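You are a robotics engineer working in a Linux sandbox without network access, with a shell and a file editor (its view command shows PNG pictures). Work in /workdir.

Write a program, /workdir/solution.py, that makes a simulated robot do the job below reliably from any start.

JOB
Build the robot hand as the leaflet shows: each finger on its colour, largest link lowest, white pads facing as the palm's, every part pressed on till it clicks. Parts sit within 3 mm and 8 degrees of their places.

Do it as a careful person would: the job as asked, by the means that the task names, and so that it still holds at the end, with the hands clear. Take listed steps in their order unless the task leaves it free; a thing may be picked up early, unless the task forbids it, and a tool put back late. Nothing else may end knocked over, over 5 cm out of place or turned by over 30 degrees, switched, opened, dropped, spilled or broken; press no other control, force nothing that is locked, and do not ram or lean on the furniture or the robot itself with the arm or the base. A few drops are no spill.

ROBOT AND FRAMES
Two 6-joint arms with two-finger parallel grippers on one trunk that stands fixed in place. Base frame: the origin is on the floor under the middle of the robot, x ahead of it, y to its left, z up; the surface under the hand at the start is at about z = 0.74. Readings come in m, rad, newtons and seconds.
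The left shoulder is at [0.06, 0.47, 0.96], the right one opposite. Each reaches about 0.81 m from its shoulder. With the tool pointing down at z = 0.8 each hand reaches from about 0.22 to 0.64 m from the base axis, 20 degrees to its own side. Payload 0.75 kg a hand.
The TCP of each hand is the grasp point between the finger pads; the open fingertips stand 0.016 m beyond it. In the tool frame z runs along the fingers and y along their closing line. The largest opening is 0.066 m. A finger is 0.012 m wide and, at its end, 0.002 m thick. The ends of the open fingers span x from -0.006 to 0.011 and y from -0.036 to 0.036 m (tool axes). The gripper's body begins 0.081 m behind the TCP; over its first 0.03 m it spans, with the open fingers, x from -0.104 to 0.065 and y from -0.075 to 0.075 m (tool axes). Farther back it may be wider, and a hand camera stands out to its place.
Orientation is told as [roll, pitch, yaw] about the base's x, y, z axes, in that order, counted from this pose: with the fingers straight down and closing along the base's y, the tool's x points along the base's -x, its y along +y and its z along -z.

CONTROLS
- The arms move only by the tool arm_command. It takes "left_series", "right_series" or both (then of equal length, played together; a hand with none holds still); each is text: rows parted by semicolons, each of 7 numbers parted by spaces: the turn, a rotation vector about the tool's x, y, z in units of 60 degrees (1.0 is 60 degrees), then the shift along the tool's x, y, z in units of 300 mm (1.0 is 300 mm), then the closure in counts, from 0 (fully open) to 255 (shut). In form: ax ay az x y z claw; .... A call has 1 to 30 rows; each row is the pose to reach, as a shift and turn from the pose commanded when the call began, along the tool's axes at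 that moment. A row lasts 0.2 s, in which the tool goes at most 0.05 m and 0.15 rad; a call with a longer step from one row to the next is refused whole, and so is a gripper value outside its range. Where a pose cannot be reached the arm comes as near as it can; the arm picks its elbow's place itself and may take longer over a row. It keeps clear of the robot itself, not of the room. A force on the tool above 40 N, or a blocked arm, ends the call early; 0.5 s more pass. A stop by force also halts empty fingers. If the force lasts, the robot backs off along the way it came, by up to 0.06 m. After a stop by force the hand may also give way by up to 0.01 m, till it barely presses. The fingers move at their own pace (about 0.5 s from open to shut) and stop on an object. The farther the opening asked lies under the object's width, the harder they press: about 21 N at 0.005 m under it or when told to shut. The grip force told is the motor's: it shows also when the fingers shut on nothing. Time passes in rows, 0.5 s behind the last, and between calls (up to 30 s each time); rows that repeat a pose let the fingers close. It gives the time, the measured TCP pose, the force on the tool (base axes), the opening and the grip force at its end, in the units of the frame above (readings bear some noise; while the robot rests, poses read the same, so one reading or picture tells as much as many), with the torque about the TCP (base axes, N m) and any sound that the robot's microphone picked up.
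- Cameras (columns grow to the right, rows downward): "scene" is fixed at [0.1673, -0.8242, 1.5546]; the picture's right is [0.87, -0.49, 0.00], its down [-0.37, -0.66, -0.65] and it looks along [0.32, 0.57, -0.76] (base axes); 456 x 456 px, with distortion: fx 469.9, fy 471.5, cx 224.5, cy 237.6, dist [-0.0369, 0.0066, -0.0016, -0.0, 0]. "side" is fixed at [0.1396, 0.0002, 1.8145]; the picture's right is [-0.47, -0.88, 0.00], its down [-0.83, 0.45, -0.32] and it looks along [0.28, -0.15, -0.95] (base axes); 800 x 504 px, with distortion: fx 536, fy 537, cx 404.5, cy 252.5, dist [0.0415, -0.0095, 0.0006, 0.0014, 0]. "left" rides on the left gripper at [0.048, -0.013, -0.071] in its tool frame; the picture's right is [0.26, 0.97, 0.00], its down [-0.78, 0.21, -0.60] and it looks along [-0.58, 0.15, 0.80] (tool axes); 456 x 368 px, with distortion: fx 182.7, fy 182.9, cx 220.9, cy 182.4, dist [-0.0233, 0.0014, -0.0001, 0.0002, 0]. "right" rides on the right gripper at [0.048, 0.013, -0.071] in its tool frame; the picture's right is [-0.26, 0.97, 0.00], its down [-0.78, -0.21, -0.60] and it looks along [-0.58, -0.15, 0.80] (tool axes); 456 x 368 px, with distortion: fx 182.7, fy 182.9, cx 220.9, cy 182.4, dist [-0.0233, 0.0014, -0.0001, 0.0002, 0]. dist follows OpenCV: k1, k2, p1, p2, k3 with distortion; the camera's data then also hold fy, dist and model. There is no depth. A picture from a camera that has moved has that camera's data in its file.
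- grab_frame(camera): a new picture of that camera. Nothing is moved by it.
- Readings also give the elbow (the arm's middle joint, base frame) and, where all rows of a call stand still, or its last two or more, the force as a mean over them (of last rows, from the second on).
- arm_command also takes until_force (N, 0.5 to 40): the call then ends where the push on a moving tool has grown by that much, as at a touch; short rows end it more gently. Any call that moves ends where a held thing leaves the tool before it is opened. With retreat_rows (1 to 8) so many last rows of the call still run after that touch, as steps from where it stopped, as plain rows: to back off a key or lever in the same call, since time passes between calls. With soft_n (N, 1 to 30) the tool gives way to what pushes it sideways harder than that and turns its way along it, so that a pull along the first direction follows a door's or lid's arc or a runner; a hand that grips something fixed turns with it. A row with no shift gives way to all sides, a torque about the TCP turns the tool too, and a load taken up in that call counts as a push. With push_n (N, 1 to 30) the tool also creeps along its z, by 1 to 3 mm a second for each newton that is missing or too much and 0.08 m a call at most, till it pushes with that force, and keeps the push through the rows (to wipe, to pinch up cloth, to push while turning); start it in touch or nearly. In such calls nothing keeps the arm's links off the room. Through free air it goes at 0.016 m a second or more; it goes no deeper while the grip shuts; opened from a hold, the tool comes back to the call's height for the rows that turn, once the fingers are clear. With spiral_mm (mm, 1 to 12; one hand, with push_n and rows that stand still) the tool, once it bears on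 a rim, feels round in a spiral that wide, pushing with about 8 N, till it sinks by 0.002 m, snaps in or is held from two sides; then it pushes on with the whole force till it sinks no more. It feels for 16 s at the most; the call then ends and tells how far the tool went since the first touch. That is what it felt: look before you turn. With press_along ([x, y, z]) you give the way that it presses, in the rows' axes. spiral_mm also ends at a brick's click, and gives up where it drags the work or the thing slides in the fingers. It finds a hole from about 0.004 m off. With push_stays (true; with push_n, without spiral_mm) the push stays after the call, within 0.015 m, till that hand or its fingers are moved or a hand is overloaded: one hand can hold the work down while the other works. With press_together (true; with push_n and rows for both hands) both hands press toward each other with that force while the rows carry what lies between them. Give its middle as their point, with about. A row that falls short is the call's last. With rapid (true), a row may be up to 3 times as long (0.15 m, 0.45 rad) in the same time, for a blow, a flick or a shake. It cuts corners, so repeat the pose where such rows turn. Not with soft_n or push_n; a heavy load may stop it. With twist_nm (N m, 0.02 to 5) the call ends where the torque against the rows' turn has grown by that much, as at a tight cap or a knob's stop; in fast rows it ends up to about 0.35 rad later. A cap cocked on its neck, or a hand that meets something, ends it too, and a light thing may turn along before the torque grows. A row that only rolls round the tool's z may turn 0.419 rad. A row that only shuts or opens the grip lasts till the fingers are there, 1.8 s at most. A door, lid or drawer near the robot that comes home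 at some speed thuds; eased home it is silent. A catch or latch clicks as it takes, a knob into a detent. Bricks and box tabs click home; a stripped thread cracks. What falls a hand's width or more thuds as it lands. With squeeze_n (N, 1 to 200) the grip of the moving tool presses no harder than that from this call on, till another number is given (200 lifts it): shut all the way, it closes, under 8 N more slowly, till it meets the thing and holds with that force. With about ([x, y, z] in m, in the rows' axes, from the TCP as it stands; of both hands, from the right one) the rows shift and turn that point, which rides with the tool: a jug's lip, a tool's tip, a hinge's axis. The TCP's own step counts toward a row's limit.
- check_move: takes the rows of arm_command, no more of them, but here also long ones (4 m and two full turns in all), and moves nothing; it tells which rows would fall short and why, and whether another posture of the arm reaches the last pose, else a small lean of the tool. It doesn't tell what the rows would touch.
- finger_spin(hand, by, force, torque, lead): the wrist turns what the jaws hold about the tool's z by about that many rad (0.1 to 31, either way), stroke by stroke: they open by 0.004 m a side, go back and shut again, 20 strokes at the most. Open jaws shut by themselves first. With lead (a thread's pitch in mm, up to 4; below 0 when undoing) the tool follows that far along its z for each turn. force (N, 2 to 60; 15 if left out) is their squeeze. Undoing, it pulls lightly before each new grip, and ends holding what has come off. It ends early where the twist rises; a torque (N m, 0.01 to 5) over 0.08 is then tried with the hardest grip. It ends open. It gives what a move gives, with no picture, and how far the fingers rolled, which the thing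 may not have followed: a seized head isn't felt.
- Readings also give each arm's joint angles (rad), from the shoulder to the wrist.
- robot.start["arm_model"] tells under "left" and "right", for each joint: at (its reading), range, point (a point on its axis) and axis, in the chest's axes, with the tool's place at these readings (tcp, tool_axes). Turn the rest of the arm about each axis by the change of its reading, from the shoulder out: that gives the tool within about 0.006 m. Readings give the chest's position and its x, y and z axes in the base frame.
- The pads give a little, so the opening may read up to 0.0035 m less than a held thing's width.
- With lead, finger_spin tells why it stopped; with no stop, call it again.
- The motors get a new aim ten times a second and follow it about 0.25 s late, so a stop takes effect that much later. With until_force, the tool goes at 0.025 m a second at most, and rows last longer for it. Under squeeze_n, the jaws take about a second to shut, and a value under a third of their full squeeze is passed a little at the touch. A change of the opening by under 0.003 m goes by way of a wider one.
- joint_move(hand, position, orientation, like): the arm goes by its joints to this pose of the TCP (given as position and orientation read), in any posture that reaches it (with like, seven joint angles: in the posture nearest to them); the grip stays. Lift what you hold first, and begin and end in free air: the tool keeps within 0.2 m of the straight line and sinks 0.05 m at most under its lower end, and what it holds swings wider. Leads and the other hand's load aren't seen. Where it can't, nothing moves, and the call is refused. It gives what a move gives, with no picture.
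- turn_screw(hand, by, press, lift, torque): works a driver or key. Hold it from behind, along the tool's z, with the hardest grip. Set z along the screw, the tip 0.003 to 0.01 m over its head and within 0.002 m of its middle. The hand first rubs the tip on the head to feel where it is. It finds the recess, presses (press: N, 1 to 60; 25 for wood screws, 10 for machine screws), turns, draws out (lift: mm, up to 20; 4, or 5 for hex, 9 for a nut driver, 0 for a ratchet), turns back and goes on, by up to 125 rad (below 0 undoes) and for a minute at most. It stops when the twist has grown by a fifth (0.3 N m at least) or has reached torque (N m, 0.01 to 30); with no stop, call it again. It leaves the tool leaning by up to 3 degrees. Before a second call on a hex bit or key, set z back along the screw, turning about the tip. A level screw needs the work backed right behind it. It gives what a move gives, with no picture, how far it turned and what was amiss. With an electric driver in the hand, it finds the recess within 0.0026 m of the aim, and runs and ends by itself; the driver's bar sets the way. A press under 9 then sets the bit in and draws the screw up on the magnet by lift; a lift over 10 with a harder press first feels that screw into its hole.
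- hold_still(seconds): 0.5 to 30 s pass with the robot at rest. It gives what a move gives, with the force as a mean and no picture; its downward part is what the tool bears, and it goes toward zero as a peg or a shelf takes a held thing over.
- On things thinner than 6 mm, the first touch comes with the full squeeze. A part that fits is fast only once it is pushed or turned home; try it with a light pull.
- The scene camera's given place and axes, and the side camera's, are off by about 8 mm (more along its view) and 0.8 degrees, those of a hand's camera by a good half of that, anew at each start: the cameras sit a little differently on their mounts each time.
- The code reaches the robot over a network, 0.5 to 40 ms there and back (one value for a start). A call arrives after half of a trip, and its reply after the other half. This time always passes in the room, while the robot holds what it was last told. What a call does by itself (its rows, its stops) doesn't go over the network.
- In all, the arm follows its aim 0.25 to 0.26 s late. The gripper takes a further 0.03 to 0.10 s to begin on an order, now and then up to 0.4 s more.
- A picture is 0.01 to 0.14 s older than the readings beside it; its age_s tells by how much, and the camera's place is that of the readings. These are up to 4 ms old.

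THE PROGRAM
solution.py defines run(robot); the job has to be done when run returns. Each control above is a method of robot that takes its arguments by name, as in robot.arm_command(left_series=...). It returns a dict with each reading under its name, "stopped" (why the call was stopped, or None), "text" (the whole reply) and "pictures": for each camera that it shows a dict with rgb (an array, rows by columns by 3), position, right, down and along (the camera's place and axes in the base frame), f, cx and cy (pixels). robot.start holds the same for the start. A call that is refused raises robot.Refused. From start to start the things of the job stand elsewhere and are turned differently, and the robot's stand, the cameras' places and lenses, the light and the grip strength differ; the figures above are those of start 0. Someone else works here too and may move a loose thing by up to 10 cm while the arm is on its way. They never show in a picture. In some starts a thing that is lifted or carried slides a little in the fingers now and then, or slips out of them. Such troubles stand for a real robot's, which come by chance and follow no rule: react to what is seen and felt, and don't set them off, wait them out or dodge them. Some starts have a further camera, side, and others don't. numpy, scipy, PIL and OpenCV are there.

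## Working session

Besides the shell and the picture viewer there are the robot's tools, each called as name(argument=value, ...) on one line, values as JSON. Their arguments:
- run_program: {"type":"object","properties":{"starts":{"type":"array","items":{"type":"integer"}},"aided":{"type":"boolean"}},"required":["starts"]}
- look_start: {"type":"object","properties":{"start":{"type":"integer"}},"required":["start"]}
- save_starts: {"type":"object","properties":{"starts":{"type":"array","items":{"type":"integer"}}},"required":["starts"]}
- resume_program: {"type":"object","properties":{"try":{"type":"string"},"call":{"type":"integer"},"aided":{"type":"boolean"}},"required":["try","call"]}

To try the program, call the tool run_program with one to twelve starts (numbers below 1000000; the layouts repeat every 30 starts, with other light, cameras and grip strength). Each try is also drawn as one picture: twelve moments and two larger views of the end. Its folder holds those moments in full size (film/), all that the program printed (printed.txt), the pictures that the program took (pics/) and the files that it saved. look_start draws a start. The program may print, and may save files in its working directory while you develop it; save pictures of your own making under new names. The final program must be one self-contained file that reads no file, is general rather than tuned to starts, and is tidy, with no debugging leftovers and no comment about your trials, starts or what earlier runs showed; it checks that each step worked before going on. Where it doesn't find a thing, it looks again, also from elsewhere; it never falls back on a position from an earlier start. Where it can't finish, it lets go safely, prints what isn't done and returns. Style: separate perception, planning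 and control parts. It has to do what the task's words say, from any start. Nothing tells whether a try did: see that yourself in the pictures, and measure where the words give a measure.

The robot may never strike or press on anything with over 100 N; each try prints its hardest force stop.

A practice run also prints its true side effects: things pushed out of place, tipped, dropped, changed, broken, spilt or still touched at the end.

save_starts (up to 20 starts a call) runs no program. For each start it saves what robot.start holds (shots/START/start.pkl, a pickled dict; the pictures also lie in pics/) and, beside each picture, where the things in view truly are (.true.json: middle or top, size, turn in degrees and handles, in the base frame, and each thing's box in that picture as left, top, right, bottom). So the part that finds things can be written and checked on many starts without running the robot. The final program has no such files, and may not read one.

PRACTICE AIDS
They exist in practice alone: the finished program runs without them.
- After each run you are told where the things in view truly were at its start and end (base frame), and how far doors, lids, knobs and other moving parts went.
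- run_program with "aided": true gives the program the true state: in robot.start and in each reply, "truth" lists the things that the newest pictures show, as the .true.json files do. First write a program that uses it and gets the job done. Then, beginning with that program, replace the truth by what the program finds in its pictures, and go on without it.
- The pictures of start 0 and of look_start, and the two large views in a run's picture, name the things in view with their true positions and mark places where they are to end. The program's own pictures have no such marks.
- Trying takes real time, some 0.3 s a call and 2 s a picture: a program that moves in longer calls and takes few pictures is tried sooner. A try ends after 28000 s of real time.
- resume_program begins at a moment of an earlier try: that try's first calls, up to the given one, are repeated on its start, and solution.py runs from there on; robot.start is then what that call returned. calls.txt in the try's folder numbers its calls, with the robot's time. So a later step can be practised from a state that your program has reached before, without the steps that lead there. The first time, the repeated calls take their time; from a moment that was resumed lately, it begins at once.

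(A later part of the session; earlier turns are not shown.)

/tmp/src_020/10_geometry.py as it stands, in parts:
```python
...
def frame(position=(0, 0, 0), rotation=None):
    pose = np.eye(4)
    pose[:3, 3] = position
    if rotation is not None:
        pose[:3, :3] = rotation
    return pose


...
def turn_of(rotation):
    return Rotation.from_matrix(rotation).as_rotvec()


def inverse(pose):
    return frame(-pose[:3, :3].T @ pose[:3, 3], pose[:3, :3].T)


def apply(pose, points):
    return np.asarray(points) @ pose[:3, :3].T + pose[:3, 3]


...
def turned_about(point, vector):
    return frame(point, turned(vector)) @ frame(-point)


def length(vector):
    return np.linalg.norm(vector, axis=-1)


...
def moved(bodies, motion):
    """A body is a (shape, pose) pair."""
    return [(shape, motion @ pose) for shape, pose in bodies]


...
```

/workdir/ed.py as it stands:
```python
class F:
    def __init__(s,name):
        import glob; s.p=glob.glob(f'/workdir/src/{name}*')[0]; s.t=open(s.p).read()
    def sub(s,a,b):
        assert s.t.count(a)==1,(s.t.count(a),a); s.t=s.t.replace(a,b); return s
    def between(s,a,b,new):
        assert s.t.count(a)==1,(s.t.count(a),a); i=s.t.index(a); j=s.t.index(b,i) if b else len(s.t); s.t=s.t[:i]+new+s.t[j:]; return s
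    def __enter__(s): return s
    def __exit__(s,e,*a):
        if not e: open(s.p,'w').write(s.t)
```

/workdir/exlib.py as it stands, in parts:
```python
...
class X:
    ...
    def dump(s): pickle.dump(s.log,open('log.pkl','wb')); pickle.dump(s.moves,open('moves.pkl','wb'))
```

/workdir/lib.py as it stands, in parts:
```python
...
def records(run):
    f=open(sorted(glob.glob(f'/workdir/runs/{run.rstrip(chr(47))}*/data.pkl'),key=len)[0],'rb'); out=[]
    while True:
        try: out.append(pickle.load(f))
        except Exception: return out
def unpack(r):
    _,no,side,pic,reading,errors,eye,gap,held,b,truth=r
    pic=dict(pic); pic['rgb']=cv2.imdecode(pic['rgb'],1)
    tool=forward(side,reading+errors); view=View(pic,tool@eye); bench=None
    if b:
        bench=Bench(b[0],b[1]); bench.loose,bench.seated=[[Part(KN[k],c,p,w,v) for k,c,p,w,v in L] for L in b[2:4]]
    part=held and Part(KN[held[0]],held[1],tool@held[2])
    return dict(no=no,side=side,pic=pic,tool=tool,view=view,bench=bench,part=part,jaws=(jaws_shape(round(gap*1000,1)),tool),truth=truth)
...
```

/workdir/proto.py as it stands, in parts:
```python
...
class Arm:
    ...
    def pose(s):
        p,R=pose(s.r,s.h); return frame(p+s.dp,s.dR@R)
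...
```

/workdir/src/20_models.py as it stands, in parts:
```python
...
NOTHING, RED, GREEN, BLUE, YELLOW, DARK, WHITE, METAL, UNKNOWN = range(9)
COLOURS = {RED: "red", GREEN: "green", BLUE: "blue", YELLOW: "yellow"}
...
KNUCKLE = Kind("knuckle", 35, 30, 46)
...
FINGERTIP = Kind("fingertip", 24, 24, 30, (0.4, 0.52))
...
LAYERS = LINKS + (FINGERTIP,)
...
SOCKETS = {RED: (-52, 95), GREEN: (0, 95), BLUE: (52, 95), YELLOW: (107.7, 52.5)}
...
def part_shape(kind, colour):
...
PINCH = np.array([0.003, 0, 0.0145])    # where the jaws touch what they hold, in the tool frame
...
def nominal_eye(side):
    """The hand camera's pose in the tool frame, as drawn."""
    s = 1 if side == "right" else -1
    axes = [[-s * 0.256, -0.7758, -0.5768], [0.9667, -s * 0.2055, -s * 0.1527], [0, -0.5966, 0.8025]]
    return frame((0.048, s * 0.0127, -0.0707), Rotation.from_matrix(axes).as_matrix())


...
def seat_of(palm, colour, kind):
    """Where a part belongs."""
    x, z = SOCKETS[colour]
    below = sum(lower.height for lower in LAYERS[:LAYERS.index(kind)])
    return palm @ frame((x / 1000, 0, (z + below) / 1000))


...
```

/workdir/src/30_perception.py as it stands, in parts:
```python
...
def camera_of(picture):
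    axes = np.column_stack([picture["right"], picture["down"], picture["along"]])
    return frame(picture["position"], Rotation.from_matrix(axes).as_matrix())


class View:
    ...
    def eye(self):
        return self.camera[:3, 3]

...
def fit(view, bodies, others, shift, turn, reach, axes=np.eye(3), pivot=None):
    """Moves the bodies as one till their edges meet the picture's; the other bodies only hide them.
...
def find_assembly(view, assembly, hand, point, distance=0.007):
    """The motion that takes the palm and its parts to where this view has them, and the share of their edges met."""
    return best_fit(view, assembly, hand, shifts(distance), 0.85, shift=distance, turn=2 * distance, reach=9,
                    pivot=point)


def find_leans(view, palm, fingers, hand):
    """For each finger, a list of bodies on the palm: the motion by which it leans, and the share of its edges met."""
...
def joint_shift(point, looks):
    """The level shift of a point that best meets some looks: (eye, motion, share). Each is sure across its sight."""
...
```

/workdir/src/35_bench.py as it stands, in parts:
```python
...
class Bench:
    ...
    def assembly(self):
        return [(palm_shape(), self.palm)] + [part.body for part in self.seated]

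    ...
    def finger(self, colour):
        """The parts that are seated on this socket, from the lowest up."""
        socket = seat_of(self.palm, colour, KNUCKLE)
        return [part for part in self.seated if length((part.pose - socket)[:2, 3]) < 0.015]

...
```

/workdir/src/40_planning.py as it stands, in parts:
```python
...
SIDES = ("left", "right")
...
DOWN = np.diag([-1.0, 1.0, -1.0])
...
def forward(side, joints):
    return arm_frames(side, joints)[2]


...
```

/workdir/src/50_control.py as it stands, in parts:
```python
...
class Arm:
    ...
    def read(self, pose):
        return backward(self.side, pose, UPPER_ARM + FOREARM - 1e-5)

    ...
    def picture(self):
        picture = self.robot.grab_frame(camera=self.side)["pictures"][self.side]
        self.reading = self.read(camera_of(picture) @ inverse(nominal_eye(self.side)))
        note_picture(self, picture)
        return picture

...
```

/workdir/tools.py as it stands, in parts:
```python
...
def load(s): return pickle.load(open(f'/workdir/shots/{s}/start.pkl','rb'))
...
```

```bash
cd /workdir && cat > t76.py <<'E'
from lib import *
import glob
np.set_printoptions(linewidth=220,suppress=True,precision=1)
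for f in sorted(glob.glob('shots/*/start.pkl'),key=lambda f:int(f.split('/')[1])):
    s=pickle.load(open(f,'rb')); out=[f.split('/')[1]]
    for side in SIDES:
        R=Rotation.from_euler("xyz",s[f"{side}_orientation"]).as_matrix()@DOWN
        tool=frame(s[f"{side}_position"],R)
        m=inverse(tool)@camera_of(s['pictures'][side]); n=nominal_eye(side)
        out+=[1000*(m-n)[:3,3],np.degrees(turn_of(m[:3,:3]@n[:3,:3].T)),'f%.0f'%s['pictures'][side]['f']]
    print(*out)
print(s.keys(), s['pictures']['left'].keys(), s['left_position'], s['left_orientation'], s['pictures']['left']['position'],s['pictures']['left']['right'])
E
OMP_NUM_THREADS=1 python t76.py; grep -n -i "grab_frame" -A2 runs/022_start2/calls.txt | head -8 | cut -c1-200
```

```text
0 [-0.2  0.3 -0.1] [-0.   0.   0.1] f183 [ 0.1  0.7 -0. ] [ 0.1 -0.   0.1] f183
1 [-0.2 -0.3  0.2] [-0.1 -0.   0. ] f183 [-0.3  0.4 -0.5] [ 0.  0. -0.] f183
2 [-1.9  0.5  3.9] [-0.  -0.  -0.1] f183 [-0.  -0.5 -0.2] [ 0.  -0.1 -0.1] f183
3 [-0.6 -0.8  0.4] [-0.1  0.   0.1] f183 [-0.7  0.2 -0.7] [-0.1  0.   0. ] f183
4 [ 0.4 -0.7  0.6] [-0.  0.  0.] f183 [-0.2 -0.5 -0.7] [-0.1  0.1 -0.1] f183
5 [0.2 1.  0.5] [ 0.  -0.1  0. ] f183 [ 0.8  0.4 -0.4] [ 0.1 -0.1 -0. ] f183
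6 [-0.9 -0.2  0.1] [-0.1  0.   0. ] f183 [-0.1  0.6 -0.3] [-0.1 -0.1  0. ] f183
7 [-0.6  0.3 -0. ] [-0.   0.  -0.1] f183 [ 0.3  0.5 -0.4] [-0. -0. -0.] f183
8 [-0.4 -0.5  0.5] [-0.  -0.1  0.1] f183 [-0.7  0.1 -0. ] [-0.1 -0.1  0. ] f183
9 [ 0.7 -0.5 -0.2] [-0.1  0.  -0. ] f183 [-0.1 -0.4 -0.4] [ 0.   0.1 -0. ] f183
10 [0.  1.  0.1] [ 0.1  0.  -0. ] f183 [ 0.9  0.3 -0.3] [ 0.1  0.  -0. ] f183
11 [0.7 0.6 0.6] [-0.   0.  -0.1] f183 [ 0.9  0.1 -0.2] [ 0.  -0.  -0.1] f183
12 [-0.9  0.6  0.2] [-0.   0.1 -0. ] f183 [ 0.2  0.6 -0.5] [-0.   0.1 -0. ] f183
13 [-0.3 -1.   0.1] [ 0. -0.  0.] f183 [-0.5 -0.  -0.8] [-0.1  0.   0.1] f183
14 [-0.7  0.4 -0. ] [-0.1  0.1 -0. ] f183 [ 0.5  0.5 -0.4] [ 0.   0.1 -0. ] f183
15 [-0.2 -0.7  0.2] [ 0. -0.  0.] f183 [-0.7  0.  -0.8] [-0.  -0.  -0.1] f183
16 [ 0.2  0.5 -0. ] [-0. -0.  0.] f183 [ 0.6  0.3 -0.2] [-0.1 -0.1 -0. ] f183
17 [ 0.  -0.5  0. ] [-0.1  0.  -0. ] f183 [-0.1 -0.1 -0.3] [-0.1  0.1 -0.1] f183
18 [ 1.1 -0.3  0.2] [ 0.  -0.1  0. ] f183 [ 0.2 -0.6 -0.2] [ 0.1 -0.1  0. ] f183
19 [0.7 0.5 0.2] [ 0.  -0.  -0.1] f183 [ 0.6 -0.5 -0.2] [ 0.  -0.1 -0.1] f183
20 [1.  0.6 0.4] [ 0.1 -0.  -0. ] f183 [ 0.7 -0.3 -0.3] [0. 0. 0.] f183
21 [0.7 0.7 0.1] [-0.   0.1  0.1] f183 [ 0.6 -0.  -0.6] [-0.1  0.1 -0.1] f183
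22 [1.1 0.2 0.3] [-0.  -0.1  0. ] f183 [ 0.2 -0.3 -0.1] [-0.  -0.1  0.1] f183
23 [-0.8  0.3  0.2] [0.1 0.1 0.1] f183 [ 0.2  0.5 -0.4] [0.1 0.  0.1] f183
24 [-1.  -0.   0.4] [ 0.1 -0.1 -0.1] f183 [-0.3  0.6 -0.5] [ 0.1 -0.1 -0.1] f183
25 [ 0.8 -0.6  0.4] [-0.  0. -0.] f183 [-0.6 -0.8 -0.3] [-0.1  0.   0. ] f183
26 [0.8 0.3 0.5] [-0.  -0.1  0.1] f183 [ 0.3 -0.4 -0.5] [-0.  -0.1  0.1] f183
27 [0.9 0.1 0. ] [ 0.  -0.1 -0. ] f183 [ 0.1 -0.7 -0.4] [ 0.  -0.  -0.1] f183
28 [ 0.4 -0.6  0.2] [-0.   0.1  0. ] f183 [-0.3 -0.4 -0.3] [-0.1  0.1  0.1] f183
29 [-0.7  0.8  0.3] [-0.1  0.1 -0. ] f183 [ 0.6  1.  -0.4] [-0.1  0.   0.1] f183
dict_keys(['stopped', 'text', 'time_s', 'left_position', 'left_orientation', 'left_ft_force', 'left_wrist_torque', 'left_finger_gap', 'left_finger_force', 'left_joint angles', 'left_elbow', 'right_position', 'right_orientation', 'right_ft_force', 'right_wrist_torque', 'right_finger_gap', 'right_finger_force', 'right_joint angles', 'right_elbow', 'chest position', 'chest axes', 'pictures', 'arm_model']) dict_keys(['position', 'right', 'down', 'along', 'f', 'cx', 'cy', 'fy', 'dist', 'model', 'age_s', 'rgb']) [0.378, 0.1761, 0.9966] [0.012, 0.01, -0.005] [0.3 0.2 1.1] [-0.3  1.   0. ]
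5:5 5.7 s grab_frame
6-6 11.4 s arm_command
7:7 11.4 s grab_frame
8-8 17.5 s arm_command
9:9 17.5 s grab_frame
10-10 23.2 s arm_command
11-11 28.5 s arm_command
12:12 28.5 s grab_frame
```

```bash
cd /workdir && cat > t75.py <<'E'
from lib import *
import sys
np.set_printoptions(linewidth=220,suppress=True,precision=2)
for run in sys.argv[1:]:
    last={}; D=collections.defaultdict(list)
    for r in records(run):
        if r[0]=='move': last[r[2]]=r[4]
        if r[0]=='pic' and r[2] in last:
            a=forward(r[2],last[r[2]]); b=forward(r[2],r[4]); D[r[2]].append((a,b))
    for s,v in D.items():
        A=np.vstack([np.hstack([a[:3,:3],np.eye(3)]) for a,b in v]); y=np.concatenate([1000*(b-a)[:3,3] for a,b in v])
        x=np.linalg.lstsq(A,y,rcond=None)[0]; res=(y-A@x).reshape(-1,3)
        print(run,s[0],len(v),'tool',x[:3],'base',x[3:],'res sd',res.std(0),'max',np.abs(res).max(0))
E
OMP_NUM_THREADS=1 python t75.py 022_start2 022_start9 022_start29 020_start1 020_start2 020_start3 020_start5 020_start7; grep -rn "grab_frame" e*.py exlib.py | head; ls runs/022_start2; head -c 1500 runs/003*/printed.txt
```

```text
022_start2 l 142 tool [-2.72  0.78  3.76] base [-0.62 -0.18 -0.28] res sd [0.15 0.15 0.14] max [0.52 0.45 0.35]
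022_start2 r 149 tool [ 0.    0.13 -0.16] base [ 0.01 -0.56  0.24] res sd [0.15 0.17 0.16] max [0.43 0.45 0.43]
022_start9 l 41 tool [-0.01 -0.04 -0.21] base [-0.54 -0.34 -0.29] res sd [0.15 0.15 0.16] max [0.35 0.36 0.48]
022_start9 r 158 tool [ 0.03  0.   -0.14] base [ 0.08 -0.44  0.2 ] res sd [0.16 0.14 0.17] max [0.53 0.38 0.5 ]
022_start29 l 52 tool [ 0.02 -0.02 -0.28] base [ 0.59  0.53 -0.55] res sd [0.13 0.17 0.11] max [0.31 0.36 0.26]
022_start29 r 150 tool [ 0.05  0.03 -0.25] base [-0.27  0.65  0.15] res sd [0.16 0.15 0.17] max [0.53 0.39 0.51]
020_start1 l 19 tool [ 0.03 -0.04 -0.18] base [ 0.57 -0.32 -0.22] res sd [0.13 0.12 0.16] max [0.26 0.23 0.37]
020_start1 r 45 tool [ 0.04  0.   -0.26] base [0.37 0.39 0.13] res sd [0.16 0.13 0.18] max [0.36 0.31 0.46]
020_start2 l 99 tool [-2.68  0.69  3.74] base [-0.69 -0.14 -0.27] res sd [0.18 0.17 0.16] max [0.39 0.4  0.38]
020_start2 r 55 tool [-0.02  0.12 -0.2 ] base [ 0.03 -0.55  0.2 ] res sd [0.14 0.18 0.16] max [0.31 0.45 0.33]
020_start3 l 25 tool [ 0.08 -0.05 -0.22] base [ 0.57 -0.65 -0.44] res sd [0.15 0.2  0.17] max [0.31 0.61 0.39]
020_start3 r 56 tool [ 0.07 -0.03 -0.24] base [0.58 0.32 0.18] res sd [0.17 0.15 0.16] max [0.44 0.32 0.56]
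020_start5 r 45 tool [ 0.03  0.07 -0.16] base [-0.72  0.18  0.23] res sd [0.14 0.16 0.15] max [0.42 0.37 0.38]
020_start5 l 25 tool [ 0.08 -0.01 -0.18] base [ 0.03  0.9  -0.4 ] res sd [0.16 0.17 0.17] max [0.38 0.35 0.31]
020_start7 l 20 tool [ 0.09 -0.01 -0.11] base [ 0.58  0.06 -0.22] res sd [0.18 0.16 0.15] max [0.36 0.34 0.43]
020_start7 r 47 tool [ 0.06  0.05 -0.15] base [0.12 0.46 0.15] res sd [0.17 0.15 0.16] max [0.51 0.35 0.5 ]
e2.py:18:        r=robot.grab_frame(camera=c); log.append(dict(cam=c,tag=tag,pic=r['pictures'][c],read={k:v for k,v in last['r'].items() if k not in('pictures','truth','text')}))
exlib.py:29:        r=s.robot.grab_frame(camera=c)
exlib.py:29:        r=s.robot.grab_frame(camera=c)
calls.txt
data.pkl
film
film.png
log.txt
pics
printed.txt
solution.py
['Refused', 'start']
[{'name': 'red knuckle', 'centre': [0.316, -0.108, 0.768], 'size': [0.035, 0.039, 0.057], 'yaw': 91.0, 'tilt': 0, 'foot_top_z': [0.74, 0.797]}, {'name': 'red long link', 'centre': [0.409, -0.369, 0.763], 'size': [0.028, 0.034, 0.047], 'yaw': -165.0, 'tilt': 0, 'foot_top_z': [0.74, 0.787]}, {'name': 'red short link', 'centre': [0.322, -0.478, 0.758], 'size': [0.024, 0.024, 0.036], 'yaw': -147.0, 'tilt': 0, 'foot_top_z': [0.74, 0.776]}, {'name': 'fingertip', 'centre': [0.375, 0.035, 0.755], 'size': [0.024, 0.024, 0.03], 'yaw': -175.0, 'tilt': 0, 'foot_top_z': [0.74, 0.77]}, {'name': 'green knuckle', 'centre': [0.507, 0.212, 0.768], 'size': [0.035, 0.039, 0.057], 'yaw': 69.0, 'tilt': 0, 'foot_top_z': [0.74, 0.797]}, {'name': 'green long link', 'centre': [0.268, -0.248, 0.763], 'size': [0.028, 0.034, 0.047], 'yaw': -65.0, 'tilt': 0, 'foot_top_z': [0.74, 0.787]}, {'name': 'green short link', 'centre': [0.555, 0.082, 0.758], 'size': [0.024, 0.024, 0.036], 'yaw': -100.0, 'tilt': 0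, 'foot_top_z': [0.74, 0.776]}, {'name': 'fingertip', 'centre': [0.336, -0.565, 0.755], 'size': [0.024, 0.024, 0.03], 'yaw': -128.0, 'tilt': 0, 'foot_top_z': [0.74, 0.77]}, {'name': 'blue knuckle', 'centre': [0.492, -0.323, 0.768], 'size': [0.035, 0.039, 0.057], 'yaw': 162.0, 'tilt': 0, 'foot_top_z': [0.74, 0.797]}, {'name': 'blue long link', 'centre': [0.573, -0.105, 0.763], 'size': [0.028, 0.034, 0.047], 'yaw': -73.0, 'tilt': 0, 'foot_top_z': [0.74, 0.787]}, {'name': 'blue short link'
```

```bash
cd /workdir && cat > t77.py <<'E'
from lib import *
import sys,glob
np.set_printoptions(linewidth=220,suppress=True,precision=1)
for run in sorted(glob.glob('runs/020*')):
    E={}
    for r in records(run[5:]):
        if r[0]=='pic': E[r[2]]=r[6]
    print(run[5:],*['%s %s %s'%(s[0],1000*(E[s]-nominal_eye(s))[:3,3],np.degrees(turn_of(E[s][:3,:3]@nominal_eye(s)[:3,:3].T))) for s in SIDES])
E
OMP_NUM_THREADS=1 python t77.py; grep -n "nominal_eye\|camera_of" src/*.py
```

```text
020_start1 l [-0.1 -1.8  1.8] [-0.  -0.  -0.2] r [ 1.2  2.3 -2.1] [ 0.1 -0.1 -0.1]
020_start11 l [-2.2 -4.4 -1.9] [-0.2 -0.2 -0.2] r [ 7.3  3.6 -6.2] [ 0.1 -0.3 -0.2]
020_start13 l [ 3.6 -0.4 -2.4] [ 0.  -0.3  0.2] r [-0.8 -6.3  7.4] [ 0.  -0.2 -0.1]
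020_start17 l [-5.2 -1.1  0.6] [-0.6 -0.3  0. ] r [ 2.3 -0.5  2.3] [ 0.4 -0.4  0.1]
020_start2 l [ 7.1 -2.  -9.7] [ 0.3  0.6 -0.1] r [-1.3 -2.1  2.6] [-0.4  0.1  0.2]
020_start21 l [ 0.9 -0.3 -1.3] [ 0.2  0.  -0.3] r [ 4.5  1.  -8.9] [ 0.2  0.3 -0.1]
020_start25 l [-3.7  3.4  5.1] [-0.2  0.2 -0. ] r [-4.8 -3.4  2. ] [ 0.  -0.1 -0.1]
020_start29 l [-4.  -4.1 -0.1] [ 0.1  0.1 -0.1] r [ 0.4  3.1 -3.5] [-0.2  0.3  0.2]
020_start3 l [1.  4.1 9.4] [ 0.3 -0.4 -0.2] r [ 7.  -2.6 -2.1] [-0.   0.  -0.1]
020_start5 l [ 0.4 -1.9  1.7] [-0.   0.1 -0.2] r [2.9 0.3 5.1] [-0.  -0.2 -0.1]
020_start7 l [ 0.3  0.  -8.9] [ 0.1 -0.2 -0.1] r [-7.   1.3  9. ] [-0.2 -0.5  0.3]
020_start9 l [-7.9 -1.   3.1] [-0.1 -0.2 -0.2] r [-0.4  0.2  0.6] [ 0.1 -0.2  0.1]
src/20_models.py:135:def nominal_eye(side):
src/30_perception.py:9:def camera_of(picture):
src/30_perception.py:206:    view = View(picture, nominal_eye(side))
src/40_planning.py:185:        poses += [frame(target - rotation @ (sight * distance + nominal_eye(side)[:3, 3]), rotation)
src/40_planning.py:190:    return postures[easy], (poses @ nominal_eye(side))[easy, :3, 3]
src/50_control.py:30:        self.errors, self.eye = np.zeros(6), nominal_eye(side)
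src/50_control.py:72:        self.reading = self.read(camera_of(picture) @ inverse(nominal_eye(self.side)))
```

```bash
cd /workdir && cat > /tmp/e.py <<'E'
from ed import F
with F('50') as f:
    f.sub('''        picture = self.robot.grab_frame(camera=self.side)["pictures"][self.side]
        self.reading = self.read(camera_of(picture) @ inverse(nominal_eye(self.side)))
''','''        picture = self.robot.grab_frame(camera=self.side)["pictures"][self.side]
''')
with F('30') as f:
    f.between('def camera_of(picture):','class View:','')
E
python /tmp/e.py; cat >> lib.py <<'E'
def camera_of(picture):
    axes = np.column_stack([picture["right"], picture["down"], picture["along"]])
    return frame(picture["position"], Rotation.from_matrix(axes).as_matrix())
E
cat > t78.py <<'E'
# unread displacement under load: assembly without the finger, and the finger's lean, in each tagged picture
from lib import *
import sys
np.set_printoptions(linewidth=220,suppress=True,precision=1)
out=[]
for run in sys.argv[1:]:
    tag=None
    for r in records(run):
        if r[0]=='tag': tag=r
        if r[0]=='pic':
            if tag is None: continue
            d=unpack(r); b=d['bench']; v=d['view']; t=tag; tag=None
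            if not b.seated: continue
            at=apply(d['tool'],PINCH)
            c=min(COLOURS,key=lambda c:length((seat_of(b.palm,c,KNUCKLE)[:3,3]-at)[:2]))
            fin=b.finger(c); rest=[b.assembly[0]]+[p.body for p in b.seated if p not in fin]
            hand=[d['jaws']]+([d['part'].body] if d['part'] else [])
            off,s=find_assembly(v,rest,hand+[p.body for p in fin],at,0.005)
            lean,s2=(np.eye(4),0)
            if fin:
                lean,s2=fit(v,moved([p.body for p in fin],off),hand+moved(rest,off),shift=0.0005,turn=(0.04,0.04,0.005),reach=6,pivot=apply(off,fin[0].pose[:3,3]))
            tr=[x for x in r[-1] if length(np.array(x['centre'])-at)<0.05]
            tr=sorted(tr,key=lambda x:-x['centre'][2])
            print(run[-2:],r[1],r[2][0],COLOURS[c][0],len(fin),'%-14s'%t[1],'F',np.array(t[3]),'read',1000*at,'unread',1000*(at-apply(off,at)),'%.2f'%s,'lean',1000*(apply(lean@off,at)-apply(off,at))[:2],'%.2f'%s2,*[(1000*np.array(x['centre'])).astype(int).tolist() for x in tr[:2]],flush=True)
E
(OMP_NUM_THREADS=1 python t78.py 022_start9 > /tmp/o9.txt 2>&1 &) ; OMP_NUM_THREADS=1 python t78.py 022_start29 > /tmp/o29.txt 2>&1; sleep 5; awk '$5>=2' /tmp/o9.txt | cut -c1-190
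```

```text
t9 74 r y 2 relaxed        F [3.8 2.6 2.4] read [ 478.6 -213.4  859.4] unread [-1.1 -2.4  0.4] 0.81 lean [-1.1 -1.6] 0.79 [477, -218, 862] [477, -218, 820]
t9 75 r y 2 open           F [4.5 2.5 0. ] read [ 478.4 -213.6  859.3] unread [-0.9 -2.3  0.3] 0.83 lean [-0.9 -1.5] 0.88 [477, -218, 862] [477, -218, 820]
t9 83 r b 2 relaxed        F [-1.3  1.1 -0.8] read [ 477.4 -157.5  901.9] unread [ 0.  -0.3  0.8] 0.92 lean [-0.3  0.9] 0.90 [477, -162, 905] [477, -162, 863]
t9 84 r b 2 open           F [1.8 0.7 0.1] read [ 478.  -158.3  902. ] unread [ 0.  -0.2  0.7] 0.92 lean [-0.2  1.1] 0.88 [477, -162, 905] [477, -162, 863]
t9 93 r g 2 relaxed        F [2.2 3.1 2. ] read [ 472.6 -105.5  910.5] unread [-0.5  0.   0.6] 0.90 lean [-1.   0.2] 0.53 [477, -110, 905] [477, -110, 863]
t9 94 r g 2 open           F [ 0.6  0.7 -0.4] read [ 472.5 -105.5  910.5] unread [-0.4 -0.   0.7] 0.90 lean [-0.5  0.3] 0.67 [477, -110, 905] [477, -110, 863]
t9 102 r r 2 relaxed        F [ 1.5  1.9 -3.9] read [475.2 -54.1 901.9] unread [-0.   0.2  0.3] 0.71 lean [0.4 1. ] 0.70 [477, -58, 905] [477, -58, 864]
t9 103 r r 2 open           F [ 0.8  1.4 -0.6] read [475.2 -54.1 902.1] unread [-0.   0.3  0.5] 0.70 lean [0.4 0.8] 0.75 [477, -58, 905] [477, -58, 864]
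t9 106 r y 2 above          F [ 0.  -0.3  1.3] read [ 474.6 -213.   905.3] unread [-0.6 -0.7  0.8] 0.87 lean [-0.3 -0.8] 0.93 [473, -218, 908] [477, -218, 862]
t9 107 r y 2 on peg         F [-0.8 -0.7  4.3] read [ 475.3 -212.7  896.4] unread [-0.8 -1.   1.1] 0.84 lean [-0.2 -0.3] 0.88 [474, -218, 899] [477, -218, 862]
t9 108 r y 2 press 7 False  F [ 0.7  0.  10.5] read [ 475.2 -213.3  894.3] unread [-0.7 -0.8  0.7] 0.86 lean [-0.2 -0.8] 0.88 [474, -218, 897] [477, -218, 862]
t9 109 r y 2 press 11 False F [ 0.9  0.6 11.8] read [ 475.4 -213.2  893. ] unread [-0.8 -0.9  0.8] 0.85 lean [-0.1 -0.5] 0.89 [474, -218, 896] [478, -218, 861]
t9 110 r y 2 press 15 True  F [ 0.3  1.7 16.8] read [ 475.6 -213.1  889.2] unread [-1.1 -1.2  0.9] 0.80 lean [-0.3 -0.7] 0.86 [474, -218, 892] [477, -218, 861]
t9 111 r y 2 flatten        F [-0.4 -1.4 14.6] read [ 475.6 -212.9  889.2] unread [-1.1 -1.2  0.9] 0.82 lean [-0.2 -0.5] 0.88 [474, -218, 892] [477, -218, 861]
t9 112 r y 3 relaxed        F [1.8 1.2 1.6] read [ 475.5 -212.8  889.1] unread [-0.9 -1.3  0.9] 0.81 lean [-0.  -0.5] 0.82 [474, -218, 892] [478, -218, 861]
t9 113 r y 3 open           F [2.4 2.5 0.8] read [ 475.8 -212.7  889.4] unread [-0.8 -1.1  0.6] 0.80 lean [-0.2 -0.6] 0.84 [474, -218, 892] [477, -218, 861]
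t9 118 r b 2 above          F [-1.8 -1.2 -0.2] read [ 474.6 -156.6  946.9] unread [ 0.7 -0.7  0.5] 0.87 lean [-0.2  0.4] 0.80 [475, -163, 950] [477, -162, 905]
t9 119 r b 2 on peg         F [5.7 4.  1.8] read [ 474.2 -156.3  940.9] unread [ 0.3 -0.4  0.5] 0.88 lean [0.1 0.6] 0.84 [474, -162, 944] [478, -162, 905]
t9 120 r b 2 press 7 False  F [1.8 0.4 4.9] read [ 475.7 -155.4  939.5] unread [ 0.9 -0.7  0.2] 0.89 lean [2.2 1.2] 0.86 [476, -162, 943] [479, -162, 905]
t9 121 r b 2 press 11 False F [ 1.6  1.6 10.6] read [ 476.2 -156.   936.6] unread [ 0.5 -0.5  0.6] 0.89 lean [2.5 0.7] 0.85 [476, -162, 940] [479, -162, 905]
t9 122 r b 2 press 15 True  F [-3.2 -1.4 10.6] read [ 476.7 -156.   933. ] unread [ 0.1 -0.5  0.4] 0.87 lean [2.5 0.8] 0.85 [476, -162, 936] [479, -162, 905]
t9 123 r b 2 flatten        F [ 1.8  1.8 16.5] read [ 474.3 -156.5  931.9] unread [ 0.1 -0.3  0.2] 0.86 lean [-0.1  0.3] 0.82 [474, -162, 935] [477, -162, 904]
t9 124 r b 3 relaxed        F [-1.5 -0.4 -5.2] read [ 473.3 -156.7  932. ] unread [ 0.8 -0.7  0.1] 0.88 lean [-0.3 -0.1] 0.86 [474, -163, 935] [477, -163, 905]
t9 125 r b 3 open           F [ 3.3  2.9 -0.4] read [ 473.3 -156.7  932.2] unread [ 0.7 -0.6  0.2] 0.86 lean [-0.   0.1] 0.92 [474, -163, 935] [477, -163, 905]
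t9 128 r g 2 above          F [6.2 4.2 1.2] read [ 472.7 -106.4  949.2] unread [-0.  -0.2 -0. ] 0.81 lean [-0.9  0.5] 0.72 [474, -111, 952] [477, -110, 905]
t9 129 r g 2 on peg         F [5.4 3.1 0.5] read [ 472.8 -105.7  941.5] unread [-0.3 -0.3 -0.1] 0.81 lean [-0.2  0.5] 0.74 [474, -111, 945] [478, -110, 905]
t9 130 r g 2 press 7 False  F [1.3 2.  2.5] read [ 473.5 -106.   938.5] unread [-0.5 -0.3  0.1] 0.79 lean [0.2 0.3] 0.73 [474, -111, 942] [478, -110, 905]
t9 131 r g 2 press 11 False F [-0.9  0.7  9.5] read [ 472.8 -106.5  935.8] unread [-0.5 -0.1 -0. ] 0.79 lean [-0.2 -0. ] 0.73 [474, -111, 939] [477, -111, 905]
t9 132 r g 2 press 15 True  F [ 3.3  2.4 16.7] read [ 472.2 -106.2  931.8] unread [-0.5 -0.4 -0. ] 0.73 lean [-0.8  0.2] 0.71 [473, -111, 935] [477, -111, 905]
t9 133 r g 2 flatten        F [-1.3 -0.3 10.7] read [ 472.3 -106.   931.7] unread [-0.5 -0.3 -0.1] 0.75 lean [-0.7  0.3] 0.67 [473, -111, 935] [477, -110, 905]
t9 134 r g 3 relaxed        F [ 1.  -0.1 -0.1] read [ 472.5 -105.6  931.7] unread [-0.4 -0.4 -0. ] 0.76 lean [-0.7  0.5] 0.70 [473, -110, 935] [477, -110, 905]
t9 135 r g 3 open           F [ 0.8  0.4 -1. ] read [ 472.9 -105.9  931.9] unread [-0.4 -0.1 -0.2] 0.80 lean [0.1 1. ] 0.67 [474, -110, 935] [477, -110, 905]
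t9 138 r r 2 above          F [1.  1.5 1.2] read [472.3 -53.9 948.3] unread [0.4 0.1 1.2] 0.64 lean [0.1 0.7] 0.75 [474, -59, 952] [477, -58, 905]
t9 139 r r 2 on peg         F [6.1 6.3 1.3] read [472.4 -52.8 940.5] unread [0.6 0.1 1.6] 0.60 lean [0.6 1.1] 0.73 [475, -58, 944] [478, -58, 905]
t9 140 r r 2 press 7 False  F [1.1 1.2 2.4] read [473.3 -51.  938.5] unread [ 0.6 -0.1  1.2] 0.52 lean [1.9 2.1] 0.75 [475, -56, 942] [478, -57, 905]
t9 141 r r 2 press 11 False F [ 2.8  1.9 11.7] read [472.8 -51.1 935.9] unread [0.4 0.2 0.7] 0.55 lean [1.1 2.5] 0.68 [475, -56, 939] [478, -56, 905]
t9 142 r r 2 press 15 True  F [ 0.9  1.1 14.5] read [472.7 -51.6 932.1] unread [0.6 0.5 1.2] 0.55 lean [1.2 2.4] 0.75 [475, -57, 936] [478, -57, 905]
t9 143 r r 2 flatten        F [-6.9 -6.6 11.9] read [473.2 -51.5 932.1] unread [0.2 0.4 0.9] 0.52 lean [1.3 2.2] 0.69 [475, -57, 935] [478, -57, 905]
t9 144 r r 3 relaxed        F [-0.3 -0.2 -3.2] read [472.6 -52.  932.1] unread [0.6 0.2 1.1] 0.57 lean [0.9 1.4] 0.64 [475, -57, 936] [478, -57, 905]
t9 145 r r 3 open           F [-2.1 -3.  -1.1] read [473.8 -52.  933.4] unread [0.5 0.3 1.2] 0.54 lean [1.  1.7] 0.87 [475, -57, 936] [478, -57, 905]
t9 148 r y 3 above          F [-0.4  0.2  1.6] read [ 476.3 -213.1  925.6] unread [ 0.  -1.4  0.8] 0.77 lean [-0.3 -1.4] 0.93 [475, -219, 928] [474, -218, 892]
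t9 149 r y 3 on peg         F [0.9 0.9 6.1] read [ 476.8 -212.3  919. ] unread [ 0.1 -1.8  0.8] 0.82 lean [ 0.1 -1.8] 0.90 [475, -219, 921] [474, -218, 892]
t9 150 r y 3 press 7 False  F [ 0.6 -0.3  7.2] read [ 477.  -212.   917.8] unread [ 0.1 -1.6  0.8] 0.82 lean [ 0.4 -1.3] 0.88 [475, -218, 920] [474, -218, 892]
t9 151 r y 3 press 11 True  F [-1.1 -0.2 10.4] read [ 477.2 -211.8  913. ] unread [ 0.2 -1.5  0.6] 0.81 lean [ 1.1 -0.7] 0.91 [476, -218, 915] [477, -163, 905]
t9 152 r y 3 flatten        F [ 1.9  0.6 18.2] read [ 476.6 -212.1  911.7] unread [ 0.1 -1.2  0.5] 0.84 lean [ 0.3 -0.7] 0.91 [475, -218, 914] [477, -163, 905]
t9 153 r y 4 relaxed        F [0.8 0.5 0.1] read [ 476.2 -212.3  912.1] unread [ 0.3 -1.4  0.5] 0.84 lean [ 0.  -0.9] 0.93 [475, -218, 914] [477, -163, 905]
t9 154 r y 4 open           F [1.3 1.9 0.2] read [ 476.4 -212.1  912.1] unread [ 0.1 -1.7  0.3] 0.84 lean [-0.3 -1.2] 0.91 [475, -218, 914] [477, -163, 905]
t9 158 r b 3 above          F [6.2 3.4 1.4] read [ 470.4 -157.3  967.6] unread [ 0.3 -1.3 -1.3] 0.65 lean [-0.1 -0.3] 0.88 [473, -162, 974] [474, -163, 935]
t9 159 r b 3 on peg         F [5.8 4.  0.5] read [ 471.1 -157.9  959.6] unread [-0.  -1.5 -1.2] 0.63 lean [-1.  -0.6] 0.85 [474, -163, 967] [473, -163, 935]
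t9 160 r b 3 press 7 False  F [1.5 1.7 3.6] read [ 472.7 -157.4  958. ] unread [ 0.2 -1.3 -1. ] 0.60 lean [0.8 0. ] 0.86 [475, -163, 965] [475, -162, 935]
t9 161 r b 3 press 11 False F [ 1.4  0.7 10.1] read [ 473.2 -157.   955.1] unread [ 0.1 -1.4 -1.2] 0.60 lean [1.  0.4] 0.87 [476, -162, 962] [475, -162, 935]
t9 162 r b 3 press 15 True  F [-1.  -0.3 14.1] read [ 473.1 -157.1  950.2] unread [ 0.  -0.9 -0.7] 0.61 lean [0.8 0.7] 0.85 [476, -162, 957] [474, -110, 935]
t9 163 r b 3 flatten        F [ 1.4  1.9 17.4] read [ 473.4 -156.9  949.9] unread [-0.1 -0.9 -0.8] 0.60 lean [0.9 0.8] 0.88 [476, -162, 957] [474, -110, 935]
t9 164 r b 4 relaxed        F [-2.9 -2.1 -5.4] read [ 472.7 -157.   950. ] unread [ 0.3 -1.2 -0.7] 0.60 lean [0.8 0.2] 0.87 [476, -162, 957] [474, -110, 935]
t9 165 r b 4 open           F [4.2 2.8 0.8] read [ 474.1 -156.   950. ] unread [ 0.2 -1.2 -0.8] 0.60 lean [0.7 0.2] 0.80 [476, -162, 957] [474, -110, 935]
t9 168 r g 3 above          F [0.1 0.  1.3] read [ 470.5 -105.5  975.1] unread [-0.1 -1.5 -1.4] 0.69 lean [-1.1 -0.5] 0.84 [474, -111, 975] [474, -110, 935]
t9 169 r g 3 on peg         F [0.7 1.4 3.4] read [ 471.3 -105.1  964.6] unread [-0.6 -1.8 -0.7] 0.72 lean [-1.1 -0.4] 0.89 [474, -110, 965] [474, -110, 935]
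```

```bash
cd /workdir && sed -n '/^def joint_shift/,/^def find_leaflet/p' src/30_perception.py; cat t30.py | head -30; grep -h " lean " runs/020*/log.txt | head -3 | cut -c1-200
```

```text
def joint_shift(point, looks):
    """The level shift of a point that best meets some looks: (eye, motion, share). Each is sure across its sight."""
    weights, total = 0.02 * np.eye(2), np.zeros(2)
    for eye, motion, share in looks:
        along = unit(point - eye)[:2]
        weight = share ** 2 * (np.eye(2) - np.outer(along, along) / max(along @ along, 0.3) * 0.9)
        weights, total = weights + weight, total + weight @ (apply(motion, point) - point)[:2]
    return np.append(np.linalg.solve(weights, total), 0)


def find_leaflet(views, palm):
from lib import *
import sys
R=records(sys.argv[1]); last={}
for r in R:
    if r[0]=='pic' and r[-1]:
        for t in r[-1]:
            if t['centre'][2]>.8 and not (r[8] and r[8][0] in t['name'] and COLOURS.get(r[8][1],'fi') in t['name']):
                v=(tuple(t['centre']),t['yaw'],t['tilt'],tuple(t['foot_top_z']))
                if last.get(t['name'])!=v: print(r[1],t['name'],v)
                last[t['name']]=v
1621 924.8 c438 p64 lean red [0.7 0.1] [1.2 1.3 0. ] 0.74 [ 0.2 -0.3  0.1] 0.94 [ 0.9  0.3 -0.2] 0.90
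1621 924.8 c438 p64 lean green [0.5 0. ] [ 1.3  1.1 -0.2] 0.74 [ 1.  -0.2 -0.2] 0.85 [ 0.5 -0.  -0.2] 0.70
1621 924.8 c438 p64 lean blue [ 0.3 -0.2] [ 1.4  0.5 -0.1] 0.85 [-0.1  0.3  0.1] 0.80 [ 0.6 -1.1 -0. ] 0.83
```

```bash
cd /workdir && cat > t79.py <<'E'
# lean measures in the inspect pictures against the truth
from lib import *
import sys,glob,re
np.set_printoptions(linewidth=220,suppress=True,precision=1)
def tilt(finger,shift):
    socket, top = finger[0][1][:3, 3], apply(finger[-1][1], finger[-1][0].centre)
    return turned_about(socket, np.cross(Z, shift) / (top - socket)[2])
out=[]
for run in sys.argv[1:]:
    log=open(f'runs/{run}/log.txt').read()
    ends=sorted({int(x) for x in re.findall(r' p(\d+) lean ',log)})
    recs={r[1]:r for r in records(run) if r[0]=='pic'}
    for e in ends[:2]:
        ds=[unpack(recs[n]) for n in (e-2,e-1,e)]
        b=ds[0]['bench']
        if len(b.seated)<16 or any(d['part'] for d in ds): continue
        truth=[t for d in ds for t in d['truth']]
        kn={t['name'].split()[0]:np.array(t['centre']) for t in truth if 'knuckle' in t['name']}
        nom={c:[(part_shape(k,c if k is not FINGERTIP else WHITE),seat_of(b.palm,c,k)) for k in LAYERS] for c in COLOURS}
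        P=np.array([[x,y] for x in (.375,.425,.475) for y in np.arange(-.26,.2,.05)])
        g=kn['green'][:2]-(0.0025,0); palm=np.array([min((.375,.425,.475),key=lambda x:abs(x-g[0])),round(g[1]*200)/200])
        L=collections.defaultdict(list)
        for d in ds:
            v=d['view']; hand=[d['jaws']]; allb=sum(nom.values(),[b.assembly[0]])
            off,_=find_assembly(v,allb,hand,nom[GREEN][0][1][:3,3])
            old=find_leans(v,b.assembly[0],list(nom.values()),hand)
            for i,c in enumerate(COLOURS):
                fin=nom[c]; rest=sum([f for k,f in nom.items() if k!=c],[b.assembly[0]])
                L[c,'old'].append((v.eye,*old[i]))
                n,_=fit(v,moved(rest,off),hand+moved(fin,off),shift=0.002,turn=0.008,reach=3); o=n@off
                m,s=fit(v,moved(fin,o),hand+moved(rest,o),shift=0.0005,turn=(0.04,0.04,0.005),reach=6,pivot=apply(o,fin[0][1][:3,3]))
                L[c,'rest'].append((v.eye,inverse(o)@m@o,s))
                low=[b.assembly[0]]+[f[0] for f in nom.values()]; up=sum([f[1:] for f in nom.values()],[])
                if i==0: n2,_=fit(v,moved(low,off),hand+moved(up,off),shift=0.002,turn=0.008,reach=3)
                o=n2@off
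                m,s=fit(v,moved(fin,o),hand+moved(rest,o),shift=0.0005,turn=(0.04,0.04,0.005),reach=6,pivot=apply(o,fin[0][1][:3,3]))
                L[c,'low'].append((v.eye,inverse(o)@m@o,s))
        for c in COLOURS:
            top=apply(nom[c][-1][1],nom[c][-1][0].centre); want=palm-(0,SOCKETS[c][0]/1000)
            tips=[np.array(t['centre']) for t in truth if 'tip' in t['name'] and length(np.array(t['centre'][:2])-want)<.02 and t['centre'][2]>.88]
            if not tips: continue
            tr=1000*(tips[-1][:2]-want); est=[1000*joint_shift(top,L[c,k])[:2] for k in('old','rest','low')]
            print(run,e,COLOURS[c][0],'true',tr,*est,np.array([s*10 for _,_,s in L[c,'rest']]),flush=True)
            out.append([tr,*est])
pickle.dump(out,open('/tmp/t79_%s.pkl'%sys.argv[1],'wb'))
E
(OMP_NUM_THREADS=1 python t79.py 020_start1 020_start3 020_start5 020_start7 020_start11 020_start13 022_start2 > /tmp/a.txt 2>&1 &) ; OMP_NUM_THREADS=1 python t79.py 020_start17 020_start21 020_start25 020_start29 022_start9 022_start29 > /tmp/b.txt 2>&1; sleep 20; cat /tmp/a.txt /tmp/b.txt | awk '{print}' | cut -c1-120 | tail -64
python - <<'E'
import pickle,glob,numpy as np
A=np.array(sum([pickle.load(open(f,'rb')) for f in glob.glob('/tmp/t79_*.pkl')],[]))
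for i,k in enumerate(('old','rest','low')):
    e=A[:,i+1]-A[:,0]; print(k,e.mean(0).round(2),e.std(0).round(2),np.abs(e).max(0).round(1))
E
```

```text
020_start1 64 r true [ 0. -1.] [0.7 0.1] [0.2 0.3] [-0.2  0. ] [7.3 9.4 9. ]
020_start1 64 g true [0. 0.] [ 0.5 -0. ] [-0.3  0. ] [-0.4 -0.2] [7.4 8.6 7.2]
020_start1 64 b true [ 0. -0.] [ 0.4 -0.1] [-0.4 -0.4] [-0.5 -0.6] [8.4 8.  8.4]
020_start1 64 y true [ 0.  -0.3] [ 0.7 -0.2] [ 0.6 -0.5] [-0.1 -0.5] [9.2 9.1 8.2]
020_start3 81 r true [0. 0.] [ 0.1 -0. ] [0.  0.6] [-0.1  0.5] [7.6 9.4 6.7]
020_start3 81 g true [ 0. -1.] [ 0.2 -0.6] [-0.1 -1. ] [-0.3 -0.5] [7.1 9.2 6.7]
020_start3 81 b true [1. 1.] [0.5 1.2] [0.4 1.7] [-0.  1.] [8.6 8.3 9.1]
020_start3 81 y true [ 0.  -1.3] [-0.1 -0.2] [-0.3 -1.2] [-0.7 -0.8] [9.  8.8 9.4]
020_start5 70 r true [ 0. -1.] [ 0.6 -0.1] [-0.3 -0.3] [-0.5 -0.5] [7.2 9.6 9.3]
020_start5 70 g true [0. 0.] [0.7 0.1] [-0.1  0. ] [-0.5 -0.2] [7.  8.8 8.9]
020_start5 70 b true [1. 0.] [ 1.6 -0.2] [ 0.8 -0.3] [ 0.3 -0.6] [8.4 8.7 8.9]
020_start5 70 y true [ 0.  -0.3] [ 0.4 -0.1] [-0.3 -0.6] [-0.5 -0.4] [9.1 8.3 8.2]
020_start7 67 r true [0. 1.] [-0.1  1.3] [-0.5  1.4] [-1.1  0.7] [7.7 9.7 8.8]
020_start7 67 g true [0. 0.] [0.1 0.2] [-0.9 -0.4] [-1.3 -0.5] [7.2 8.7 8.6]
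020_start7 67 b true [1. 0.] [1.3 0.3] [0.6 0. ] [-0.4 -0.3] [8.3 9.3 9.2]
020_start7 67 y true [ 0.  -1.3] [0.5 0.2] [-0.1 -0.3] [-1.  -0.2] [9.2 9.  8.3]
020_start11 68 r true [0. 0.] [ 1.1 -0.1] [0.6 0.5] [-0.1 -0.2] [7.5 9.6 9.4]
020_start11 68 g true [0. 0.] [ 0.5 -0.4] [-0.6 -0.6] [-0.7 -0.7] [7.4 8.8 8.6]
020_start11 68 b true [0. 0.] [1.  0.2] [0.3 0.4] [-0.1 -0.1] [8.4 9.  9.1]
020_start11 68 y true [ 0.  -0.3] [ 0.9 -0.1] [ 0.5 -0.6] [ 0.1 -0.3] [9.3 8.7 7.6]
020_start13 78 r true [1. 0.] [1.2 0.3] [0.6 0.6] [ 0.2 -0.2] [7.1 9.4 9.2]
020_start13 78 g true [ 0. -2.] [ 0.8 -1.4] [-0.3 -1.9] [-0.6 -1.9] [6.6 9.1 8.8]
020_start13 78 b true [0. 1.] [0.8 0.9] [-0.4  1.2] [-0.6  0.5] [7.7 9.  8.6]
020_start13 78 y true [ 0.  -0.3] [ 0.5 -0.2] [-0. -1.] [-0.6 -0.4] [9.2 9.1 9.1]
022_start2 289 r true [ 0. -3.] [ 1.1 -1.6] [ 0.8 -1.2] [ 0.6 -1. ] [8.1 9.4 7.7]
022_start2 289 g true [0. 0.] [ 0.7 -0.1] [0.  0.6] [-0.2  0.1] [7.5 9.6 7.9]
022_start2 289 b true [0. 0.] [ 0.7 -0.6] [-0.8 -0.7] [-0.3 -0.3] [9.  8.8 8.5]
022_start2 289 y true [1.  1.7] [1.9 0.6] [1.3 1. ] [1.1 0.9] [9.6 8.4 9.8]
020_start17 81 r true [ 0. -1.] [0.4 0.2] [-0.1  0.1] [-0.2 -0.2] [6.1 9.6 9.4]
020_start17 81 g true [0. 0.] [0.5 0.1] [-0.1  0. ] [-0.3 -0.3] [6.2 8.6 8.5]
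020_start17 81 b true [0. 0.] [ 0.7 -0.3] [ 0.  -0.3] [-0.1 -0.8] [7.4 8.4 8.7]
020_start17 81 y true [ 0.  -0.3] [ 0.7 -0.4] [ 0.3 -0.4] [ 0.1 -0.5] [8.7 8.8 8.7]
020_start21 74 r true [0. 0.] [-0.1 -0. ] [-0.5  0.3] [-0.4 -0.1] [6.4 9.6 8.5]
020_start21 74 g true [ 1. -1.] [ 0.9 -0.6] [ 0.6 -0.6] [ 0.5 -0.8] [6.8 8.2 6.8]
020_start21 74 b true [ 0. -0.] [-0.  -0.2] [-0.8  0. ] [-0.5 -0.5] [7.6 8.  8. ]
020_start21 74 y true [ 0.  -0.3] [ 0.4 -0.2] [ 0.3 -0.6] [-0.  -0.5] [9.1 9.  8.1]
020_start25 86 r true [0. 1.] [0.6 0.7] [0.1 0.8] [-0.6  0.2] [8.4 8.9 9. ]
020_start25 86 g true [0. 0.] [0.5 0.1] [-0.3 -0.3] [-0.8 -0.3] [8.2 9.  6.5]
020_start25 86 b true [1. 0.] [ 1.2 -0.2] [ 0.4 -0. ] [-0.  -0.2] [9.3 7.5 8.1]
020_start25 86 y true [ 0.  -0.3] [ 0.8 -0.5] [ 0.7 -0.7] [-0.  -0.5] [8.8 8.5 8.5]
020_start29 79 r true [ 1. -1.] [ 2.1 -0.5] [1.5 0.1] [ 1.1 -0.7] [7.  9.5 9.4]
020_start29 79 g true [ 0. -1.] [ 1.5 -0.8] [ 0.4 -0.9] [ 0.2 -1.1] [6.8 8.9 9.1]
020_start29 79 b true [-1. -0.] [0.5 0.1] [-1.   0.7] [-0.8 -0.1] [8.1 9.  9.1]
020_start29 79 y true [ 0.  -0.3] [ 1.3 -0.4] [ 1.2 -0.6] [ 0.3 -0.1] [9.2 8.9 8.5]
020_start29 83 r true [1. 0.] [ 0.9 -0.2] [1.  1.5] [0.3 0.1] [7.  9.5 9.4]
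020_start29 83 g true [ 0. -1.] [ 1.1 -1.6] [ 0.2 -1.7] [ 0.1 -1.6] [6.7 8.7 8.8]
020_start29 83 b true [-1. -0.] [ 0.2 -0.3] [-1.2  0.6] [-0.9 -0.2] [8.2 8.8 8.9]
020_start29 83 y true [ 0.  -0.3] [ 1.4 -0.2] [ 1.5 -0.1] [0.5 0. ] [9.2 8.8 8.5]
022_start9 187 r true [ 0. -2.] [ 1.3 -1.3] [ 0.3 -1.5] [ 0.2 -1.5] [6.1 9.5 9. ]
022_start9 187 g true [0. 0.] [ 0.6 -0. ] [-0.4  0.5] [-0.6 -0.2] [6.3 9.1 8.4]
022_start9 187 b true [1. 0.] [ 1.  -0.1] [0.2 0. ] [-0.2 -0.4] [8.1 9.  8.7]
022_start9 187 y true [ 0.  -0.3] [-0.1 -0.6] [-0.6 -1.2] [-1.1 -0.7] [8.8 9.  8.5]
022_start9 193 r true [ 0. -1.] [ 0.8 -0.3] [-0.1 -0.5] [-0.1 -1. ] [6.6 9.4 9. ]
022_start9 193 g true [0. 0.] [0.5 0.1] [-0.4  0.1] [-0.6 -0.4] [6.5 9.  8.2]
022_start9 193 b true [1. 0.] [ 1.1 -0. ] [ 0.5 -0. ] [-0.1 -0.4] [7.9 8.9 8.7]
022_start9 193 y true [ 0.  -0.3] [-0.  -0.5] [-0.6 -1.1] [-1.  -0.6] [8.8 8.8 8.4]
022_start29 196 r true [ 0. -1.] [ 1.1 -0.2] [-0.6 -1.4] [-0.2 -0.6] [6.7 9.3 9.6]
022_start29 196 g true [-1.  3.] [0.6 2.6] [-0.4  2.8] [-0.7  2.1] [6.9 9.1 9. ]
022_start29 196 b true [ 0. -0.] [ 1.  -0.4] [-0.5 -0.3] [-0.5 -0.8] [8.2 8.9 8.7]
022_start29 196 y true [ 0.  -0.3] [ 0.9 -0.6] [-0.  -0.8] [-0.3 -0.7] [9.1 8.5 8.7]
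022_start29 202 r true [ 0. -1.] [ 1.1 -0.3] [ 0.3 -0.5] [-0.4 -0.4] [8.3 9.5 9.6]
022_start29 202 g true [-1.  1.] [0.2 0.8] [-0.9  1.1] [-1.4  0.7] [7.5 8.8 9. ]
022_start29 202 b true [ 0. -0.] [ 1.2 -0.5] [ 0.2 -0.3] [-0.3 -0.5] [9.5 9.  9. ]
022_start29 202 y true [ 0.  -0.3] [ 0.9 -0.5] [ 0.2 -0.6] [-0.1 -0.7] [8.9 8.9 8.6]
old [0.63 0.11] [0.48 0.48] [1.6 1.5]
rest [-0.07  0.1 ] [0.48 0.56] [1.5 1.8]
low [-0.38 -0.09] [0.44 0.51] [1.4 2. ]
```

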